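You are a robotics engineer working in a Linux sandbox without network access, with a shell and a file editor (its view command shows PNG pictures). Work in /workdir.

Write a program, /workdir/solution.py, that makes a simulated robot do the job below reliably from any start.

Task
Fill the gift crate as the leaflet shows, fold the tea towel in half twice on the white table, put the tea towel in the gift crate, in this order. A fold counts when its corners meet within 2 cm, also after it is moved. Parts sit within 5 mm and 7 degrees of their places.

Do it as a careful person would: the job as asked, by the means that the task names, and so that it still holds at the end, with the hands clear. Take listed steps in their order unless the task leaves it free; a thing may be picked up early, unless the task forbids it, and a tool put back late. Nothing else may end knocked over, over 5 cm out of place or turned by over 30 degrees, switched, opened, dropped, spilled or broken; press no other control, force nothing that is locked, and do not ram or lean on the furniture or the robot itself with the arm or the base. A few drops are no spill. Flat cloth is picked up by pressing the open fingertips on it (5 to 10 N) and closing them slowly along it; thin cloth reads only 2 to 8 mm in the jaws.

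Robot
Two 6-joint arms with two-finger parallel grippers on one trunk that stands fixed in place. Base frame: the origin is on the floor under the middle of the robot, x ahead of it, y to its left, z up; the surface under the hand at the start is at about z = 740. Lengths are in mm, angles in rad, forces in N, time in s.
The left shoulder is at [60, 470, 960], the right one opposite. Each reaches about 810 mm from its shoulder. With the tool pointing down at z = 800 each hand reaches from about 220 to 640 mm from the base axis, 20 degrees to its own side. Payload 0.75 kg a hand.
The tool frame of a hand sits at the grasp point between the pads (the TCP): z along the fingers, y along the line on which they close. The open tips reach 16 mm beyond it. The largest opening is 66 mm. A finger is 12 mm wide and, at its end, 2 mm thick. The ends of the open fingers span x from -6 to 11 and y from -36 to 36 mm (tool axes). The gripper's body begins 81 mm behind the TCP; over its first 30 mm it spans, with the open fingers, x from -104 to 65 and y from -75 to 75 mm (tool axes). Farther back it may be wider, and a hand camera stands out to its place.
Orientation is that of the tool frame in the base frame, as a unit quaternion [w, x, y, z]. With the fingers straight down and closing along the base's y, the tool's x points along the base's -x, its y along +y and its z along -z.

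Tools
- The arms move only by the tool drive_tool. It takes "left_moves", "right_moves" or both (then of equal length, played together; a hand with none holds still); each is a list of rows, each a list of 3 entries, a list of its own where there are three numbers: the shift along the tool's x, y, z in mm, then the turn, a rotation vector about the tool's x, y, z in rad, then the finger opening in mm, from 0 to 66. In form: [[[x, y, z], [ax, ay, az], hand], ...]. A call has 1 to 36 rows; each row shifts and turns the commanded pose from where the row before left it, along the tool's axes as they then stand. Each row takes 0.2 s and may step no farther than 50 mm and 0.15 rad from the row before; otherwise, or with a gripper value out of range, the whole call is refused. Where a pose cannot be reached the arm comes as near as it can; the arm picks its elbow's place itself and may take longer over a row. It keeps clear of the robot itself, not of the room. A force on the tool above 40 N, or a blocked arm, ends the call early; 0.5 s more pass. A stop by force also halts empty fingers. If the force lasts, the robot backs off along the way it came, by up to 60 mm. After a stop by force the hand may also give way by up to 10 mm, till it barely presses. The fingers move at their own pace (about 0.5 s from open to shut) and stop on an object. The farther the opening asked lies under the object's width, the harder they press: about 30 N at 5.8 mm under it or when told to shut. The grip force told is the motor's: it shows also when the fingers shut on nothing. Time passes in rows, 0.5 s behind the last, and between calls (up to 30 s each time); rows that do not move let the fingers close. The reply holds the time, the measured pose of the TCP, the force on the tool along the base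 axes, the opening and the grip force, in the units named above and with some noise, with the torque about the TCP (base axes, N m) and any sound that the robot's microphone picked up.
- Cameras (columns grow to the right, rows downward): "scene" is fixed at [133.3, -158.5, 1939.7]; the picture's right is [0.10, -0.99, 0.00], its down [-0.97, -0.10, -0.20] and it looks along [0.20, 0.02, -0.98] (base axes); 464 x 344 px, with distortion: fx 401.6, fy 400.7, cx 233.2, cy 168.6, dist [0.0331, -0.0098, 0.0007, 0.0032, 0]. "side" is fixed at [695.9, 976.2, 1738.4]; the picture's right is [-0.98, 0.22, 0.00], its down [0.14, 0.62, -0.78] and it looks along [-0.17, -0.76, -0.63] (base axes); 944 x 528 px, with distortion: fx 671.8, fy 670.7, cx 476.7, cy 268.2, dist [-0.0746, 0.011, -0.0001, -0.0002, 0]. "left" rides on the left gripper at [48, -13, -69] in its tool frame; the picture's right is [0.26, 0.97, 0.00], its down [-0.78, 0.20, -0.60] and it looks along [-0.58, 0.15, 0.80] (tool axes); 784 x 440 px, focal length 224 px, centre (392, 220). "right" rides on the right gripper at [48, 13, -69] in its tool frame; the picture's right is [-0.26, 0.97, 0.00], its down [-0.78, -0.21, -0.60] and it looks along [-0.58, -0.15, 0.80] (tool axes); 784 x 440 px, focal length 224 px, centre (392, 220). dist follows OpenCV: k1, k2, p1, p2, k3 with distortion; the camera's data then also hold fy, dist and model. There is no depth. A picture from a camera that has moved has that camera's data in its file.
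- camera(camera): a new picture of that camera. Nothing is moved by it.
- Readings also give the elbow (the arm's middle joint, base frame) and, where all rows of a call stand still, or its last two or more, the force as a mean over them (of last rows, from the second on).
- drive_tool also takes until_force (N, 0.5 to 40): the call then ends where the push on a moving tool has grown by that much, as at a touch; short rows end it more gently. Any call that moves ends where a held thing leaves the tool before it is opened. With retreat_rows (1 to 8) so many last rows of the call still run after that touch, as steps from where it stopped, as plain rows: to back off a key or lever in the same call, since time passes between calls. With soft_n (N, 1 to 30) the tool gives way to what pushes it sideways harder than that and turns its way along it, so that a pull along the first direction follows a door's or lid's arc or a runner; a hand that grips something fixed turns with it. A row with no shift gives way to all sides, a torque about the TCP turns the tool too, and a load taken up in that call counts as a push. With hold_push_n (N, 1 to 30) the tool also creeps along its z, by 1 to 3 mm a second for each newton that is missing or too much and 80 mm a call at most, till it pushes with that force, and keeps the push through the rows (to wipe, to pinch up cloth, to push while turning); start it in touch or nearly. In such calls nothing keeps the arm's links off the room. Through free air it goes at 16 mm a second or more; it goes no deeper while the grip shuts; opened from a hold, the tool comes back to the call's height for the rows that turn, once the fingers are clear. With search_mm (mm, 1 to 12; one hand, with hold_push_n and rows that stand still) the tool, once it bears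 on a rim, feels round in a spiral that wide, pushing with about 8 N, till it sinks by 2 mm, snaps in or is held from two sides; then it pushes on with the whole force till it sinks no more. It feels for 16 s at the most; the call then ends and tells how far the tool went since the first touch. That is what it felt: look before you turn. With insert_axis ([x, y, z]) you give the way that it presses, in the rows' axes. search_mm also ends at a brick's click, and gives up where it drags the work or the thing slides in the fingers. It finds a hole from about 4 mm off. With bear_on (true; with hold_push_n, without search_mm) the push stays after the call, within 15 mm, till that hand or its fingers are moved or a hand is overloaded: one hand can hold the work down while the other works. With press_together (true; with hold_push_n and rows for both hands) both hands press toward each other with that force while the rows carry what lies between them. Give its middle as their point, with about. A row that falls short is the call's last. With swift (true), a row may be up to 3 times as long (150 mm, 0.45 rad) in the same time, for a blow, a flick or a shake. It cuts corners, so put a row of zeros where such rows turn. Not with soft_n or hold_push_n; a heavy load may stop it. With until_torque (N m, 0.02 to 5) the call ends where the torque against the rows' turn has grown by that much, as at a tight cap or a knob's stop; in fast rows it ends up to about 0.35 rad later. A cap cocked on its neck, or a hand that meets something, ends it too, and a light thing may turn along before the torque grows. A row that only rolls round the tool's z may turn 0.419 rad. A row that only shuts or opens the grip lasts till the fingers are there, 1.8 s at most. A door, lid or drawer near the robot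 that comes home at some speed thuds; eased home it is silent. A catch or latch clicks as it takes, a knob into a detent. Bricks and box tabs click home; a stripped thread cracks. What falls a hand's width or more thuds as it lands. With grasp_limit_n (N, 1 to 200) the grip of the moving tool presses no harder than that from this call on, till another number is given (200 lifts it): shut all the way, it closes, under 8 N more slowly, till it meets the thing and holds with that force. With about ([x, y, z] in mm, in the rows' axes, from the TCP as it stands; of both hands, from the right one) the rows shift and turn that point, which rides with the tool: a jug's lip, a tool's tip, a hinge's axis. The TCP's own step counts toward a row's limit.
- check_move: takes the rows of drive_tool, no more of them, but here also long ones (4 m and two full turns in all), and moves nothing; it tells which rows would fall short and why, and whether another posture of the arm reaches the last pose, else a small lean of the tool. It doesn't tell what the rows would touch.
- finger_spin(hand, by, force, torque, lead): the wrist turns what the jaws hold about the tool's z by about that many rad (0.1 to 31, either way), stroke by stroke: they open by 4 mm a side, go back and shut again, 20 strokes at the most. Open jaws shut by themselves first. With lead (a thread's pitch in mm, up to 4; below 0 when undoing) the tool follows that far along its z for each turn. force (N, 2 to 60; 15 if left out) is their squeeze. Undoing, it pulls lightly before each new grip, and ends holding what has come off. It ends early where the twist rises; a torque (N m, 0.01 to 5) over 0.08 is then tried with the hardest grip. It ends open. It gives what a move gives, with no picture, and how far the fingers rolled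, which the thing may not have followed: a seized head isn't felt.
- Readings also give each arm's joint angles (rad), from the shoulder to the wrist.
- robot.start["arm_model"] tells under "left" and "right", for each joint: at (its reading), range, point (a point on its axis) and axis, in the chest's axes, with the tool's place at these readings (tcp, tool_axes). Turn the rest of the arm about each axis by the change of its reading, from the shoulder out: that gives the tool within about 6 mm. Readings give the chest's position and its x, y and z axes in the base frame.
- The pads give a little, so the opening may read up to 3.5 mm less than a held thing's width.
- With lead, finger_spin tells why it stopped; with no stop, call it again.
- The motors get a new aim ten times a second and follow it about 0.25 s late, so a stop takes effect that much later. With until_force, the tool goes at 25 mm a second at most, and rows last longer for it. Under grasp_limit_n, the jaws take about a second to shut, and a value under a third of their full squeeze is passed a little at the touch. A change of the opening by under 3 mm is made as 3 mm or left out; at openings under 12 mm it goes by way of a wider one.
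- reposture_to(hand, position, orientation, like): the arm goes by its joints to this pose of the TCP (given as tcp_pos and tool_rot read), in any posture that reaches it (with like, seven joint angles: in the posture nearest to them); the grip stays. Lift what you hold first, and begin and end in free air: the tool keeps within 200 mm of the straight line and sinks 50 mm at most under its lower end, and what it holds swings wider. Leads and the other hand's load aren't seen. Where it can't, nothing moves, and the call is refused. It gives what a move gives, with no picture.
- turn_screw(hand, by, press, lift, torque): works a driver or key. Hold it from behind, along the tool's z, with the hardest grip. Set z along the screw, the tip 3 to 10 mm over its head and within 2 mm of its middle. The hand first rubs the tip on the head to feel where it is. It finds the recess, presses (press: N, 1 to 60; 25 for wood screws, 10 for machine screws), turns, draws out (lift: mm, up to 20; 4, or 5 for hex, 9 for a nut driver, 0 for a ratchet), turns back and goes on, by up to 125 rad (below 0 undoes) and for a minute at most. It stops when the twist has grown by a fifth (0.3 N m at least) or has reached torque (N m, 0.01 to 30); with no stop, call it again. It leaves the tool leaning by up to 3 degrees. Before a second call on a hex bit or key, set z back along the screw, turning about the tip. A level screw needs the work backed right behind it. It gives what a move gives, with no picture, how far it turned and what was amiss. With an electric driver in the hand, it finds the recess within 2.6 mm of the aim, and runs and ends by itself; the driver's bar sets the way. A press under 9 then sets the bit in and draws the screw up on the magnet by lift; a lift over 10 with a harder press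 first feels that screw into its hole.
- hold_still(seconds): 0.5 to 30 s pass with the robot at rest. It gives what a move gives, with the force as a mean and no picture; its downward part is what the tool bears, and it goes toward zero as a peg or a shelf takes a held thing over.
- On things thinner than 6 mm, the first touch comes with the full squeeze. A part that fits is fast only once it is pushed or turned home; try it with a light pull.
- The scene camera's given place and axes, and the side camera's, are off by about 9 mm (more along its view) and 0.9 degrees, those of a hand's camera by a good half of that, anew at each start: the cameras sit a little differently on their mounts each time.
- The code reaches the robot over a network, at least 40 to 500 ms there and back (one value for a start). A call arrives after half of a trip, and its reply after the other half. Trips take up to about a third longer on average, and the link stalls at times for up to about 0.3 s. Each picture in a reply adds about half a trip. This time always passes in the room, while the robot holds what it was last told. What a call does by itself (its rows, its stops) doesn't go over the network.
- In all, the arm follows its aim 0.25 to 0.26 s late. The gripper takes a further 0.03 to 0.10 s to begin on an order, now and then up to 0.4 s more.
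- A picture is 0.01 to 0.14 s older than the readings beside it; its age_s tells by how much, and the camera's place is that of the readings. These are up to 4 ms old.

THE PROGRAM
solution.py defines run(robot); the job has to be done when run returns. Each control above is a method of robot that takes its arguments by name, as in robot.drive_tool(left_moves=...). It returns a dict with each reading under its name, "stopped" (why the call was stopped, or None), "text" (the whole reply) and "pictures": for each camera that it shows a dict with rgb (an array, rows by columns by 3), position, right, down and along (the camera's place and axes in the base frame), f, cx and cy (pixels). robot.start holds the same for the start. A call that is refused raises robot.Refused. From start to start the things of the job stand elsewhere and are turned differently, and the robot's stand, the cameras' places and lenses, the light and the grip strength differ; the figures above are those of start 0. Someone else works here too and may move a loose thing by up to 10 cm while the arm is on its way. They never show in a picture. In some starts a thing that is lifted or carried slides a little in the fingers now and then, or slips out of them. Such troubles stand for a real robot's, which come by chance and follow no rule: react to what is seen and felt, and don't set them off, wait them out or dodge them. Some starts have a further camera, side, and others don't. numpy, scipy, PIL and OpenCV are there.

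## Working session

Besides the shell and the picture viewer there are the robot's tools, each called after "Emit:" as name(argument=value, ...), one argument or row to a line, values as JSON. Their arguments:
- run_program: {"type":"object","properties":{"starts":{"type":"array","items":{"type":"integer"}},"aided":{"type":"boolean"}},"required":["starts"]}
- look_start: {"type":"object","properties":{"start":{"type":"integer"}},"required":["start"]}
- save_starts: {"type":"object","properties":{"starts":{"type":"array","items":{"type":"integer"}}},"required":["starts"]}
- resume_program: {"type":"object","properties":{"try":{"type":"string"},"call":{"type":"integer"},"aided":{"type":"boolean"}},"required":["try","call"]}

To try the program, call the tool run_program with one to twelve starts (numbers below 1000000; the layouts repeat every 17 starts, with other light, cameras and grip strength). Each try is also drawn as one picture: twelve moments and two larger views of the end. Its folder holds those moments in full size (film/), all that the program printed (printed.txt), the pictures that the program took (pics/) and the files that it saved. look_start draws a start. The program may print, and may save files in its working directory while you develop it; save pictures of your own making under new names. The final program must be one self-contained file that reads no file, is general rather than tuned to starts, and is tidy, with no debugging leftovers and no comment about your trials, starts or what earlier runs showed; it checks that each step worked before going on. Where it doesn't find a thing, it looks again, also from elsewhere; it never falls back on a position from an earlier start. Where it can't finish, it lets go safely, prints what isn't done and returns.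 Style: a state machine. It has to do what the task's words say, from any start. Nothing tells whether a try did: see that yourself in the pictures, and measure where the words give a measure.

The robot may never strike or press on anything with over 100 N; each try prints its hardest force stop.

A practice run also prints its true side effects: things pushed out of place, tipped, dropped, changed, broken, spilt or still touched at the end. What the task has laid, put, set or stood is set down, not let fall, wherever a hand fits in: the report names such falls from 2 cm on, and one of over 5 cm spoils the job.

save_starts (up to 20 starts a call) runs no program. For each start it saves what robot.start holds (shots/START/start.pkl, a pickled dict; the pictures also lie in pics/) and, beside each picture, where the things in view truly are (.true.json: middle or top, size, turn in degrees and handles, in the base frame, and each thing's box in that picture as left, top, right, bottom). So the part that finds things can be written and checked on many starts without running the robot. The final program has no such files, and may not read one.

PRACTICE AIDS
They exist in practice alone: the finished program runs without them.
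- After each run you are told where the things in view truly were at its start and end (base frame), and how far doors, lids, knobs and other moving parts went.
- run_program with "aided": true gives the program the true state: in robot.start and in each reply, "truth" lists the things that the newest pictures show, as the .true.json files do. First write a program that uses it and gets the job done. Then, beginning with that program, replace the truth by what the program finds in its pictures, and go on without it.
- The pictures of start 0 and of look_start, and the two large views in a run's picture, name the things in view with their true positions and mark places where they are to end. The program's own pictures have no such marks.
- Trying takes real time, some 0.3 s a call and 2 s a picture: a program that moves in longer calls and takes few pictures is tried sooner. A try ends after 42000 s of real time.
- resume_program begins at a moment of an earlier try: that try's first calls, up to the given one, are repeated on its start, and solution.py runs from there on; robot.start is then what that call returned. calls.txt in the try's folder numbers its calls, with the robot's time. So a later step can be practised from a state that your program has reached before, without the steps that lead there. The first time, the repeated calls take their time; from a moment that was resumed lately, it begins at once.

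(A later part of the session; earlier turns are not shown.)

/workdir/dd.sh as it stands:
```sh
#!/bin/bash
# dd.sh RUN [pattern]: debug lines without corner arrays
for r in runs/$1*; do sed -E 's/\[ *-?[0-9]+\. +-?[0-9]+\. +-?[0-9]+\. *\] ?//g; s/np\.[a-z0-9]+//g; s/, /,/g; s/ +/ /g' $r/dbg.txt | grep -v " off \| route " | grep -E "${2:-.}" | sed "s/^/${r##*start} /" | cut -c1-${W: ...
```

Emit:
run_program(
  starts=[451,452,453,454,457,458,459,460,462,463,465,466],
  aided=true,
)

```text
start 451: the program ran to its end; ended at 2585 s after 1366 calls; force stops 0; side effects: none; picture: runs/066_start451/film.png
truly, at the start (base frame, mm): gift crate middle [429.0, -357.0, 760.0], turned 98.0 degrees; crate divider middle [433.0, 318.0, 767.0], turned 156.0 degrees; rhubarb sauce jar middle [498.0, -66.0, 768.0], turned 117.0 degrees; chia jam jar middle [475.0, 9.0, 768.0], turned 92.0 degrees; maple syrup jar middle [684.0, -236.0, 768.0], turned -93.0 degrees; chutney jar middle [348.0, -92.0, 768.0], turned 125.0 degrees; jam spoon middle [580.0, 388.0, 804.0], turned -90.0 degrees; syrup dipper middle [580.0, 332.0, 800.0], turned -90.0 degrees; tea towel middle [370.0, 48.0, 760.0], its own corners [[502.0, 65.0, 741.0], [397.0, 92.0, 741.0], [247.0, -15.0, 741.0], [314.0, 88.0, 755.0]], 20% lying open; white table top [530.0, 0.0, 740.0], turned 90.0 degrees; gift crate top [459.0, -352.0, 746.0], turned -82.0 degrees; slotted block middle [433.0, 318.0, 749.0], turned -114.0 degrees
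truly, at the end (base frame, mm): gift crate middle [430.0, -354.0, 760.0], turned 98.0 degrees; crate divider middle [363.0, -363.0, 767.0], turned -82.0 degrees; rhubarb sauce jar middle [342.0, -435.0, 774.0], turned -79.0 degrees; chia jam jar middle [334.0, -380.0, 774.0], turned -81.0 degrees; maple syrup jar middle [326.0, -327.0, 774.0], turned -145.0 degrees; chutney jar middle [318.0, -274.0, 774.0], turned 27.0 degrees; jam spoon middle [359.0, -475.0, 798.0], turned 98.0 degrees; syrup dipper middle [331.0, -477.0, 795.0], turned -129.0 degrees; tea towel middle [420.0, 11.0, 746.0], its own corners [[484.0, 113.0, 753.0], [472.0, 121.0, 741.0], [474.0, 116.0, 748.0], [463.0, 124.0, 748.0]], 25% lying open; white table top [530.0, 0.0, 740.0], turned 90.0 degrees; gift crate top [460.0, -350.0, 746.0], turned -82.0 degrees
truly, parts that move: light switch rocker turns from -7 (shut) to 7 (open) degrees: 7 at the start, 7 to 7 on the way, 7 at the end; door lever turns from 0 (shut) to 40 (open) degrees: -0 at the start, -0 to -0 on the way, -0 at the end
began 06:00:50
Stopped, because in step CHECK_SECOND the corners do not meet. Not done: the towel is not folded and in the crate.
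ended 08:09:28 real 7718 cpu 84 sim 2584.8

start 452: the program ran to its end; ended at 1354 s after 1018 calls; force stops 0; side effects: none; picture: runs/066_start452/film.png
truly, at the start (base frame, mm): gift crate middle [416.0, -375.0, 760.0], turned 85.0 degrees; crate divider middle [442.0, 295.0, 767.0], turned -146.0 degrees; rhubarb sauce jar middle [467.0, -155.0, 768.0], turned -81.0 degrees; chia jam jar middle [671.0, -229.0, 768.0], turned 155.0 degrees; maple syrup jar middle [675.0, -331.0, 768.0], turned 62.0 degrees; chutney jar middle [493.0, -22.0, 768.0], turned -121.0 degrees; jam spoon middle [612.0, 395.0, 804.0], turned -112.0 degrees; syrup dipper middle [591.0, 343.0, 800.0], turned -112.0 degrees; tea towel middle [434.0, 98.0, 760.0], its own corners [[554.0, 112.0, 741.0], [461.0, 144.0, 741.0], [309.0, 22.0, 741.0], [399.0, 148.0, 776.0]], 20% lying open; white table top [530.0, 0.0, 740.0], turned 90.0 degrees; gift crate top [446.0, -378.0, 746.0], turned -95.0 degrees; slotted block middle [442.0, 295.0, 749.0], turned -56.0 degrees
truly, at the end (base frame, mm): gift crate middle [417.0, -374.0, 760.0], turned 85.0 degrees; crate divider middle [349.0, -369.0, 767.0], turned -95.0 degrees; rhubarb sauce jar middle [315.0, -434.0, 774.0], turned -146.0 degrees; chia jam jar middle [315.0, -378.0, 774.0], turned 120.0 degrees; maple syrup jar middle [320.0, -324.0, 774.0], turned 10.0 degrees; chutney jar middle [326.0, -269.0, 774.0], turned 159.0 degrees; jam spoon middle [322.0, -474.0, 798.0], turned -95.0 degrees; syrup dipper middle [291.0, -470.0, 795.0], turned -30.0 degrees; tea towel middle [441.0, -378.0, 752.0], its own corners [[504.0, -279.0, 762.0], [506.0, -276.0, 749.0], [507.0, -277.0, 751.0], [508.0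, -277.0, 758.0]], 25% lying open; white table top [530.0, 0.0, 740.0], turned 90.0 degrees; gift crate top [447.0, -376.0, 746.0], turned -95.0 degrees
truly, parts that move: door lever turns from 0 (shut) to 40 (open) degrees: -0 at the start, -0 to -0 on the way, -0 at the end
began 06:00:51
The crate is filled, and the folded towel lies in it.
ended 07:01:47 real 3656 cpu 60 sim 1353.7

start 453: the program ran to its end; ended at 2674 s after 1761 calls; force stops 0; side effects: none; picture: runs/066_start453/film.png
truly, at the start (base frame, mm): gift crate middle [416.0, -197.0, 760.0], turned 88.0 degrees; crate divider middle [433.0, 356.0, 767.0], turned 173.0 degrees; rhubarb sauce jar middle [614.0, -245.0, 768.0], turned -117.0 degrees; chia jam jar middle [710.0, -309.0, 768.0], turned 8.0 degrees; maple syrup jar middle [606.0, -352.0, 768.0], turned -138.0 degrees; chutney jar middle [626.0, 107.0, 768.0], turned -39.0 degrees; jam spoon middle [628.0, 311.0, 804.0], turned -89.0 degrees; syrup dipper middle [629.0, 255.0, 800.0], turned -89.0 degrees; tea towel middle [423.0, 128.0, 759.0], its own corners [[544.0, 137.0, 741.0], [464.0, 177.0, 741.0], [285.0, 76.0, 743.0], [392.0, 123.0, 767.0]], 19% lying open; white table top [580.0, 0.0, 740.0], turned 90.0 degrees; gift crate top [446.0, -198.0, 746.0], turned -92.0 degrees; slotted block middle [433.0, 356.0, 749.0], turned -97.0 degrees
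truly, at the end (base frame, mm): gift crate middle [418.0, -367.0, 760.0], turned 89.0 degrees; crate divider middle [351.0, -364.0, 767.0], turned -91.0 degrees; rhubarb sauce jar middle [317.0, -434.0, 774.0], turned 17.0 degrees; chia jam jar middle [317.0, -377.0, 774.0], turned -23.0 degrees; maple syrup jar middle [319.0, -321.0, 774.0], turned -19.0 degrees; chutney jar middle [319.0, -269.0, 774.0], turned -19.0 degrees; jam spoon middle [330.0, -473.0, 798.0], turned -92.0 degrees; syrup dipper middle [298.0, -471.0, 795.0], turned 31.0 degrees; tea towel middle [442.0, -372.0, 750.0], its own corners [[514.0, -274.0, 756.0], [514.0, -274.0, 754.0], [512.0, -272.0, 748.0], [506.0, -272.0, 759.0]], 26% lying open; white table top [580.0, 0.0, 740.0], turned 90.0 degrees; gift crate top [448.0, -368.0, 746.0], turned -91.0 degrees; slotted block middle [433.0, 356.0, 749.0], turned -97.0 degrees
truly, parts that move: door lever turns from 0 (shut) to 40 (open) degrees: -0 at the start, -0 to -0 on the way, -0 at the end; light switch rocker turns from -7 (shut) to 7 (open) degrees: 7 at the start, 7 to 7 on the way, 7 at the end
began 06:01:26
Stopped, because in step CHECK_STOWED the corners do not meet. Not done: the towel is not folded and in the crate.
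ended 08:26:14 real 8688 cpu 101 sim 2673.7

start 454: the program ran to its end; ended at 855 s after 692 calls; force stops 0; side effects: none; picture: runs/066_start454/film.png
truly, at the start (base frame, mm): gift crate middle [420.0, -261.0, 760.0], turned 86.0 degrees; crate divider middle [370.0, 301.0, 767.0], turned 155.0 degrees; rhubarb sauce jar middle [669.0, -303.0, 768.0], turned -103.0 degrees; chia jam jar middle [493.0, -14.0, 768.0], turned 96.0 degrees; maple syrup jar middle [608.0, -375.0, 768.0], turned -175.0 degrees; chutney jar middle [667.0, -202.0, 768.0], turned -43.0 degrees; jam spoon middle [547.0, 313.0, 804.0], turned -110.0 degrees; syrup dipper middle [528.0, 260.0, 800.0], turned -110.0 degrees; tea towel middle [434.0, 88.0, 760.0], its own corners [[555.0, 75.0, 741.0], [473.0, 128.0, 741.0], [287.0, 64.0, 741.0], [419.0, 140.0, 773.0]], 19% lying open; white table top [530.0, 0.0, 740.0], turned 90.0 degrees; gift crate top [450.0, -263.0, 746.0], turned -94.0 degrees; slotted block middle [370.0, 301.0, 749.0], turned -115.0 degrees; spoon holder middle [538.0, 286.0, 760.0], turned -110.0 degrees; gift crate leaflet middle [707.0, 86.0, 873.0], turned -92.0 degrees
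truly, at the end (base frame, mm): gift crate middle [419.0, -382.0, 760.0], turned 86.0 degrees; crate divider middle [351.0, -378.0, 767.0], turned -94.0 degrees; rhubarb sauce jar middle [314.0, -443.0, 774.0], turned 44.0 degrees; chia jam jar middle [319.0, -390.0, 774.0], turned 20.0 degrees; maple syrup jar middle [323.0, -334.0, 774.0], turned 145.0 degrees; chutney jar middle [327.0, -280.0, 774.0], turned -94.0 degrees; jam spoon middle [324.0, -486.0, 798.0], turned 86.0 degrees; syrup dipper middle [296.0, -483.0, 795.0], turned -31.0 degrees; tea towel middle [445.0, -384.0, 751.0], its own corners [[518.0, -284.0, 759.0], [516.0, -289.0, 747.0], [521.0, -292.0, 749.0], [520.0, -285.0, 757.0]], 25% lying open; white table top [530.0, 0.0, 740.0], turned 90.0 degrees; gift crate top [449.0, -385.0, 746.0], turned -94.0 degrees
truly, parts that move: door lever turns from 0 (shut) to 40 (open) degrees: -0 at the start, -0 to -0 on the way, -0 at the end
began 06:00:50
The crate is filled, and the folded towel lies in it.
ended 06:38:15 real 2245 cpu 44 sim 854.8

start 457: the program ran to its end; ended at 2470 s after 1636 calls; force stops 0; side effects: none; picture: runs/066_start457/film.png
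truly, at the start (base frame, mm): gift crate middle [460.0, -175.0, 760.0], turned 10.0 degrees; crate divider middle [419.0, 278.0, 767.0], turned -169.0 degrees; rhubarb sauce jar middle [474.0, -396.0, 768.0], turned 84.0 degrees; chia jam jar middle [583.0, 73.0, 768.0], turned 22.0 degrees; maple syrup jar middle [675.0, -241.0, 768.0], turned 95.0 degrees; chutney jar middle [740.0, -330.0, 768.0], turned 178.0 degrees; jam spoon middle [625.0, 389.0, 804.0], turned -74.0 degrees; syrup dipper middle [640.0, 335.0, 800.0], turned -74.0 degrees; tea towel middle [382.0, 110.0, 760.0], its own corners [[491.0, 130.0, 741.0], [413.0, 170.0, 741.0], [249.0, 55.0, 743.0], [339.0, 148.0, 767.0]], 20% lying open; white table top [530.0, 0.0, 740.0], turned 90.0 degrees; gift crate top [465.0, -205.0, 746.0], turned -170.0 degrees
truly, at the end (base frame, mm): gift crate middle [459.0, -390.0, 760.0], turned 10.0 degrees; crate divider middle [449.0, -323.0, 767.0], turned 10.0 degrees; rhubarb sauce jar middle [378.0, -303.0, 774.0], turned 167.0 degrees; chia jam jar middle [430.0, -292.0, 774.0], turned -1.0 degrees; maple syrup jar middle [485.0, -287.0, 774.0], turned -135.0 degrees; chutney jar middle [535.0, -275.0, 774.0], turned 142.0 degrees; jam spoon middle [339.0, -322.0, 798.0], turned -170.0 degrees; syrup dipper middle [332.0, -292.0, 795.0], turned 160.0 degrees; tea towel middle [473.0, -421.0, 752.0], its own corners [[372.0, -377.0, 759.0], [361.0, -379.0, 750.0], [361.0, -376.0, 749.0], [377.0, -387.0, 759.0]], 25% lying open; white table top [530.0, 0.0, 740.0], turned 90.0 degrees; gift crate top [464.0, -420.0, 746.0], turned -170.0 degrees
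truly, parts that move: door lever turns from 0 (shut) to 40 (open) degrees: -0 at the start, -0 to -0 on the way, -0 at the end; light switch rocker turns from -7 (shut) to 7 (open) degrees: 7 at the start, 7 to 7 on the way, 7 at the end
began 06:01:25
Stopped, because in step CHECK_STOWED the corners do not meet. Not done: the towel is not folded and in the crate.
ended 08:13:38 real 7933 cpu 92 sim 2470.3

start 458: the program ran to its end; ended at 1850 s after 1137 calls; force stops 0; side effects: none; picture: runs/066_start458/film.png
truly, at the start (base frame, mm): gift crate middle [399.0, -280.0, 760.0], turned -91.0 degrees; crate divider middle [413.0, 239.0, 767.0], turned 169.0 degrees; rhubarb sauce jar middle [678.0, -324.0, 768.0], turned -147.0 degrees; chia jam jar middle [488.0, -91.0, 768.0], turned -76.0 degrees; maple syrup jar middle [634.0, -453.0, 768.0], turned 78.0 degrees; chutney jar middle [558.0, 30.0, 768.0], turned -152.0 degrees; jam spoon middle [596.0, 303.0, 804.0], turned -107.0 degrees; syrup dipper middle [580.0, 249.0, 800.0], turned -107.0 degrees; tea towel middle [389.0, 57.0, 763.0], its own corners [[494.0, 74.0, 741.0], [394.0, 99.0, 741.0], [276.0, -8.0, 741.0], [339.0, 91.0, 774.0]], 17% lying open; white table top [530.0, -50.0, 740.0], turned 90.0 degrees; gift crate top [368.0, -280.0, 746.0], turned 89.0 degrees
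truly, at the end (base frame, mm): gift crate middle [402.0, -399.0, 760.0], turned -91.0 degrees; crate divider middle [469.0, -399.0, 767.0], turned 89.0 degrees; rhubarb sauce jar middle [502.0, -333.0, 774.0], turned -178.0 degrees; chia jam jar middle [502.0, -387.0, 774.0], turned -75.0 degrees; maple syrup jar middle [502.0, -444.0, 774.0], turned 31.0 degrees; chutney jar middle [500.0, -496.0, 774.0], turned 177.0 degrees; jam spoon middle [490.0, -293.0, 798.0], turned -92.0 degrees; syrup dipper middle [519.0, -293.0, 794.0], turned 26.0 degrees; tea towel middle [364.0, -391.0, 751.0], its own corners [[432.0, -291.0, 750.0], [431.0, -291.0, 751.0], [427.0, -289.0, 762.0], [427.0, -287.0, 749.0]], 25% lying open; white table top [530.0, -50.0, 740.0], turned 90.0 degrees; gift crate top [371.0, -399.0, 746.0], turned 89.0 degrees
truly, parts that move: door lever turns from 0 (shut) to 40 (open) degrees: -0 at the start, -0 to -0 on the way, -0 at the end
began 06:01:22
The crate is filled, and the folded towel lies in it.
ended 07:38:49 real 5847 cpu 68 sim 1849.7

start 459: the program ran to its end; ended at 2642 s after 1651 calls; force stops 1, the hardest at 55 N; side effects: none; picture: runs/066_start459/film.png
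truly, at the start (base frame, mm): gift crate middle [435.0, -477.0, 760.0], turned 89.0 degrees; crate divider middle [405.0, 265.0, 767.0], turned -156.0 degrees; rhubarb sauce jar middle [480.0, -222.0, 768.0], turned 139.0 degrees; chia jam jar middle [489.0, -75.0, 768.0], turned 174.0 degrees; maple syrup jar middle [676.0, -356.0, 768.0], turned -68.0 degrees; chutney jar middle [568.0, -186.0, 768.0], turned 53.0 degrees; jam spoon middle [516.0, 164.0, 804.0], turned -68.0 degrees; syrup dipper middle [537.0, 112.0, 800.0], turned -68.0 degrees; tea towel middle [377.0, 31.0, 761.0], its own corners [[489.0, 39.0, 741.0], [388.0, 41.0, 741.0], [265.0, -34.0, 741.0], [336.0, 56.0, 791.0]], 18% lying open; white table top [530.0, -100.0, 740.0], turned 90.0 degrees; gift crate top [465.0, -477.0, 746.0], turned -91.0 degrees; slotted block middle [405.0, 265.0, 749.0], turned -66.0 degrees
truly, at the end (base frame, mm): gift crate middle [435.0, -475.0, 760.0], turned 89.0 degrees; crate divider middle [367.0, -473.0, 767.0], turned 89.0 degrees; rhubarb sauce jar middle [337.0, -541.0, 774.0], turned 111.0 degrees; chia jam jar middle [334.0, -487.0, 774.0], turned -5.0 degrees; maple syrup jar middle [337.0, -429.0, 774.0], turned -128.0 degrees; chutney jar middle [338.0, -377.0, 774.0], turned -21.0 degrees; jam spoon middle [347.0, -584.0, 798.0], turned 89.0 degrees; syrup dipper middle [315.0, -581.0, 795.0], turned -123.0 degrees; tea towel middle [456.0, -480.0, 752.0], its own corners [[513.0, -376.0, 763.0], [518.0, -376.0, 751.0], [520.0, -379.0, 751.0], [516.0, -377.0, 755.0]], 25% lying open; white table top [530.0, -100.0, 740.0], turned 90.0 degrees; gift crate top [465.0, -475.0, 746.0], turned -91.0 degrees
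truly, parts that move: door lever turns from 0 (shut) to 40 (open) degrees: -0 at the start, -0 to -0 on the way, -0 at the end; light switch rocker turns from -7 (shut) to 7 (open) degrees: 7 at the start, 7 to 7 on the way, 7 at the end
began 06:01:22
The crate is filled, and the folded towel lies in it.
ended 08:20:59 real 8377 cpu 103 sim 2642.1

start 460: the program ran to its end; ended at 676 s after 522 calls; force stops 0; side effects: none; picture: runs/066_start460/film.png
truly, at the start (base frame, mm): gift crate middle [430.0, -234.0, 760.0], turned -93.0 degrees; crate divider middle [413.0, 341.0, 767.0], turned 147.0 degrees; rhubarb sauce jar middle [650.0, -194.0, 768.0], turned 50.0 degrees; chia jam jar middle [554.0, 75.0, 768.0], turned -130.0 degrees; maple syrup jar middle [668.0, -302.0, 768.0], turned 9.0 degrees; chutney jar middle [508.0, -42.0, 768.0], turned -11.0 degrees; jam spoon middle [599.0, 354.0, 804.0], turned -104.0 degrees; syrup dipper middle [586.0, 300.0, 800.0], turned -104.0 degrees; tea towel middle [451.0, 190.0, 760.0], its own corners [[561.0, 199.0, 741.0], [486.0, 246.0, 741.0], [322.0, 133.0, 741.0], [404.0, 228.0, 762.0]], 18% lying open; white table top [580.0, 50.0, 740.0], turned 90.0 degrees; gift crate top [400.0, -233.0, 746.0], turned 87.0 degrees; slotted block middle [413.0, 341.0, 749.0], turned -123.0 degrees
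truly, at the end (base frame, mm): gift crate middle [429.0, -374.0, 760.0], turned -93.0 degrees; crate divider middle [496.0, -378.0, 767.0], turned -93.0 degrees; rhubarb sauce jar middle [528.0, -312.0, 774.0], turned 16.0 degrees; chia jam jar middle [529.0, -366.0, 774.0], turned -56.0 degrees; maple syrup jar middle [525.0, -422.0, 774.0], turned 36.0 degrees; chutney jar middle [523.0, -474.0, 774.0], turned -29.0 degrees; jam spoon middle [520.0, -270.0, 798.0], turned -92.0 degrees; syrup dipper middle [550.0, -271.0, 794.0], turned 157.0 degrees; tea towel middle [387.0, -378.0, 752.0], its own corners [[447.0, -270.0, 757.0], [448.0, -277.0, 748.0], [453.0, -279.0, 751.0], [451.0, -274.0, 752.0]], 25% lying open; white table top [580.0, 50.0, 740.0], turned 90.0 degrees; gift crate top [398.0, -372.0, 746.0], turned 87.0 degrees; slotted block middle [413.0, 341.0, 749.0], turned -123.0 degrees
began 06:00:49
The crate is filled, and the folded towel lies in it.
ended 06:32:36 real 1908 cpu 37 sim 675.9

start 462: the program ran to its end; ended at 2740 s after 1676 calls; force stops 0; side effects: none; picture: runs/066_start462/film.png
truly, at the start (base frame, mm): gift crate middle [482.0, -356.0, 760.0], turned -179.0 degrees; crate divider middle [405.0, 380.0, 767.0], turned -158.0 degrees; rhubarb sauce jar middle [506.0, -117.0, 768.0], turned 51.0 degrees; chia jam jar middle [358.0, -37.0, 768.0], turned -5.0 degrees; maple syrup jar middle [689.0, -253.0, 768.0], turned -65.0 degrees; chutney jar middle [554.0, 69.0, 768.0], turned 144.0 degrees; jam spoon middle [693.0, 426.0, 804.0], turned -64.0 degrees; syrup dipper middle [717.0, 376.0, 800.0], turned -64.0 degrees; tea towel middle [418.0, 170.0, 759.0], its own corners [[531.0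, 177.0, 741.0], [452.0, 222.0, 741.0], [290.0, 106.0, 741.0], [380.0, 194.0, 776.0]], 19% lying open; white table top [580.0, 50.0, 740.0], turned 90.0 degrees; gift crate top [482.0, -325.0, 746.0], turned 1.0 degrees; slotted block middle [405.0, 380.0, 749.0], turned -68.0 degrees
truly, at the end (base frame, mm): gift crate middle [492.0, -357.0, 760.0], turned -178.0 degrees; crate divider middle [495.0, -424.0, 767.0], turned 2.0 degrees; rhubarb sauce jar middle [563.0, -452.0, 774.0], turned 98.0 degrees; chia jam jar middle [510.0, -455.0, 774.0], turned -108.0 degrees; maple syrup jar middle [453.0, -456.0, 774.0], turned -18.0 degrees; chutney jar middle [398.0, -459.0, 774.0], turned 177.0 degrees; jam spoon middle [602.0, -440.0, 798.0], turned -179.0 degrees; syrup dipper middle [603.0, -471.0, 795.0], turned -130.0 degrees; tea towel middle [490.0, -322.0, 752.0], its own corners [[377.0, -271.0, 755.0], [392.0, -254.0, 751.0], [392.0, -258.0, 754.0], [383.0, -258.0, 752.0]], 25% lying open; white table top [580.0, 50.0, 740.0], turned 90.0 degrees; gift crate top [491.0, -327.0, 746.0], turned 2.0 degrees; slotted block middle [405.0, 381.0, 749.0], turned -68.0 degrees
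truly, parts that move: door lever turns from 0 (shut) to 40 (open) degrees: -0 at the start, -0 to -0 on the way, -0 at the end; light switch rocker turns from -7 (shut) to 7 (open) degrees: 7 at the start, 7 to 7 on the way, 7 at the end
began 06:01:25
Stopped, because in step CHECK_STOWED the corners do not meet. Not done: the towel is not folded and in the crate.
ended 08:29:19 real 8873 cpu 90 sim 2739.9

start 463: the program ran to its end; ended at 2536 s after 1673 calls; force stops 0; side effects: none; picture: runs/066_start463/film.png
truly, at the start (base frame, mm): gift crate middle [423.0, -270.0, 760.0], turned 93.0 degrees; crate divider middle [379.0, 354.0, 767.0], turned -173.0 degrees; rhubarb sauce jar middle [657.0, -268.0, 768.0], turned 170.0 degrees; chia jam jar middle [476.0, 32.0, 768.0], turned 152.0 degrees; maple syrup jar middle [675.0, -358.0, 768.0], turned -171.0 degrees; chutney jar middle [425.0, -54.0, 768.0], turned -148.0 degrees; jam spoon middle [593.0, 372.0, 804.0], turned -85.0 degrees; syrup dipper middle [598.0, 316.0, 800.0], turned -85.0 degrees; tea towel middle [384.0, 94.0, 760.0], its own corners [[495.0, 97.0, 741.0], [427.0, 143.0, 741.0], [238.0, 52.0, 741.0], [362.0, 95.0, 777.0]], 20% lying open; white table top [530.0, 0.0, 740.0], turned 90.0 degrees; gift crate top [453.0, -268.0, 746.0], turned -87.0 degrees; gift crate leaflet middle [722.0, 34.0, 873.0], turned -96.0 degrees
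truly, at the end (base frame, mm): gift crate middle [419.0, -379.0, 760.0], turned 93.0 degrees; crate divider middle [351.0, -382.0, 767.0], turned 93.0 degrees; rhubarb sauce jar middle [575.0, -295.0, 762.0], turned -9.0 degrees; chia jam jar middle [320.0, -397.0, 774.0], turned 94.0 degrees; maple syrup jar middle [317.0, -342.0, 774.0], turned 152.0 degrees; chutney jar middle [316.0, -286.0, 774.0], turned -69.0 degrees; jam spoon middle [339.0, -494.0, 798.0], turned 93.0 degrees; syrup dipper middle [309.0, -493.0, 795.0], turned 79.0 degrees; tea towel middle [438.0, -21.0, 745.0], its own corners [[500.0, 74.0, 752.0], [489.0, 91.0, 746.0], [489.0, 92.0, 748.0], [496.0, 79.0, 748.0]], 26% lying open; white table top [530.0, 0.0, 740.0], turned 90.0 degrees; gift crate top [450.0, -378.0, 746.0], turned -87.0 degrees; slotted block middle [379.0, 354.0, 749.0], turned -83.0 degrees
truly, parts that move: light switch rocker turns from -7 (shut) to 7 (open) degrees: 7 at the start, 7 to 7 on the way, 7 at the end; door lever turns from 0 (shut) to 40 (open) degrees: -0 at the start, -0 to -0 on the way, -0 at the end
began 06:00:51
Stopped, because in step CHECK_SECOND the corners do not meet. Not done: the towel is not folded and in the crate.
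ended 07:58:16 real 7045 cpu 112 sim 2535.5

start 465: the program ran to its end; ended at 2221 s after 1498 calls; force stops 0; side effects: none; picture: runs/066_start465/film.png
truly, at the start (base frame, mm): gift crate middle [618.0, -385.0, 760.0], turned -56.0 degrees; crate divider middle [406.0, 348.0, 767.0], turned 161.0 degrees; rhubarb sauce jar middle [390.0, -142.0, 768.0], turned -9.0 degrees; chia jam jar middle [606.0, 75.0, 768.0], turned -43.0 degrees; maple syrup jar middle [626.0, -142.0, 768.0], turned -131.0 degrees; chutney jar middle [513.0, -124.0, 768.0], turned 68.0 degrees; jam spoon middle [646.0, 442.0, 804.0], turned -105.0 degrees; syrup dipper middle [632.0, 388.0, 800.0], turned -105.0 degrees; tea towel middle [456.0, 157.0, 759.0], its own corners [[571.0, 124.0, 741.0], [517.0, 190.0, 741.0], [313.0, 144.0, 741.0], [440.0, 207.0, 782.0]], 19% lying open; white table top [580.0, 50.0, 740.0], turned 90.0 degrees; gift crate top [592.0, -402.0, 746.0], turned 124.0 degrees
truly, at the end (base frame, mm): gift crate middle [611.0, -383.0, 760.0], turned -56.0 degrees; crate divider middle [667.0, -345.0, 767.0], turned 124.0 degrees; rhubarb sauce jar middle [654.0, -273.0, 774.0], turned 40.0 degrees; chia jam jar middle [684.0, -319.0, 774.0], turned -54.0 degrees; maple syrup jar middle [713.0, -362.0, 774.0], turned 142.0 degrees; chutney jar middle [745.0, -408.0, 774.0], turned 71.0 degrees; jam spoon middle [623.0, -246.0, 798.0], turned 124.0 degrees; syrup dipper middle [645.0, -230.0, 795.0], turned -177.0 degrees; tea towel middle [588.0, -406.0, 751.0], its own corners [[579.0, -282.0, 754.0], [576.0, -287.0, 756.0], [571.0, -290.0, 759.0], [578.0, -283.0, 752.0]], 25% lying open; white table top [580.0, 50.0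, 740.0], turned 90.0 degrees; gift crate top [586.0, -400.0, 746.0], turned 124.0 degrees; slotted block middle [406.0, 348.0, 749.0], turned -108.0 degrees
truly, parts that move: door lever turns from 0 (shut) to 40 (open) degrees: -0 at the start, -0 to -0 on the way, -0 at the end
began 06:01:23
Stopped, because in step CHECK_STOWED the corners do not meet. Not done: the towel is not folded and in the crate.
ended 08:00:05 real 7123 cpu 76 sim 2221.3

start 466: the program ran to its end; ended at 2393 s after 1352 calls; force stops 0; side effects: none; picture: runs/066_start466/film.png
truly, at the start (base frame, mm): gift crate middle [444.0, -220.0, 760.0], turned -6.0 degrees; crate divider middle [461.0, 216.0, 767.0], turned -171.0 degrees; rhubarb sauce jar middle [719.0, -279.0, 768.0], turned 163.0 degrees; chia jam jar middle [432.0, -439.0, 768.0], turned 117.0 degrees; maple syrup jar middle [667.0, -420.0, 768.0], turned 120.0 degrees; chutney jar middle [631.0, -338.0, 768.0], turned -93.0 degrees; jam spoon middle [619.0, 352.0, 804.0], turned -76.0 degrees; syrup dipper middle [633.0, 298.0, 800.0], turned -76.0 degrees; tea towel middle [434.0, 32.0, 760.0], its own corners [[557.0, 34.0, 741.0], [475.0, 75.0, 741.0], [309.0, -28.0, 741.0], [418.0, 63.0, 786.0]], 19% lying open; white table top [580.0, -50.0, 740.0], turned 90.0 degrees; gift crate top [440.0, -250.0, 746.0], turned 174.0 degrees; slotted block middle [461.0, 216.0, 749.0], turned -81.0 degrees
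truly, at the end (base frame, mm): gift crate middle [440.0, -425.0, 760.0], turned -5.0 degrees; crate divider middle [446.0, -358.0, 767.0], turned -5.0 degrees; rhubarb sauce jar middle [382.0, -320.0, 774.0], turned -127.0 degrees; chia jam jar middle [437.0, -328.0, 774.0], turned 67.0 degrees; maple syrup jar middle [491.0, -329.0, 774.0], turned 158.0 degrees; chutney jar middle [546.0, -335.0, 774.0], turned -68.0 degrees; jam spoon middle [340.0, -330.0, 798.0], turned 174.0 degrees; syrup dipper middle [343.0, -303.0, 795.0], turned 151.0 degrees; tea towel middle [447.0, -453.0, 752.0], its own corners [[356.0, -389.0, 764.0], [351.0, -376.0, 751.0], [351.0, -376.0, 753.0], [351.0, -383.0, 759.0]], 23% lying open; white table top [580.0, -50.0, 740.0], turned 90.0 degrees; gift crate top [438.0, -456.0, 746.0], turned 175.0 degrees
truly, parts that move: door lever turns from 0 (shut) to 40 (open) degrees: -0 at the start, -0 to -0 on the way, -0 at the end; light switch rocker turns from -7 (shut) to 7 (open) degrees: 7 at the start, 7 to 7 on the way, 7 at the end
began 06:00:51
Stopped, because in step CHECK_STOWED the corners do not meet. Not done: the towel is not folded and in the crate.
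ended 08:01:33 real 7242 cpu 83 sim 2393.1
```

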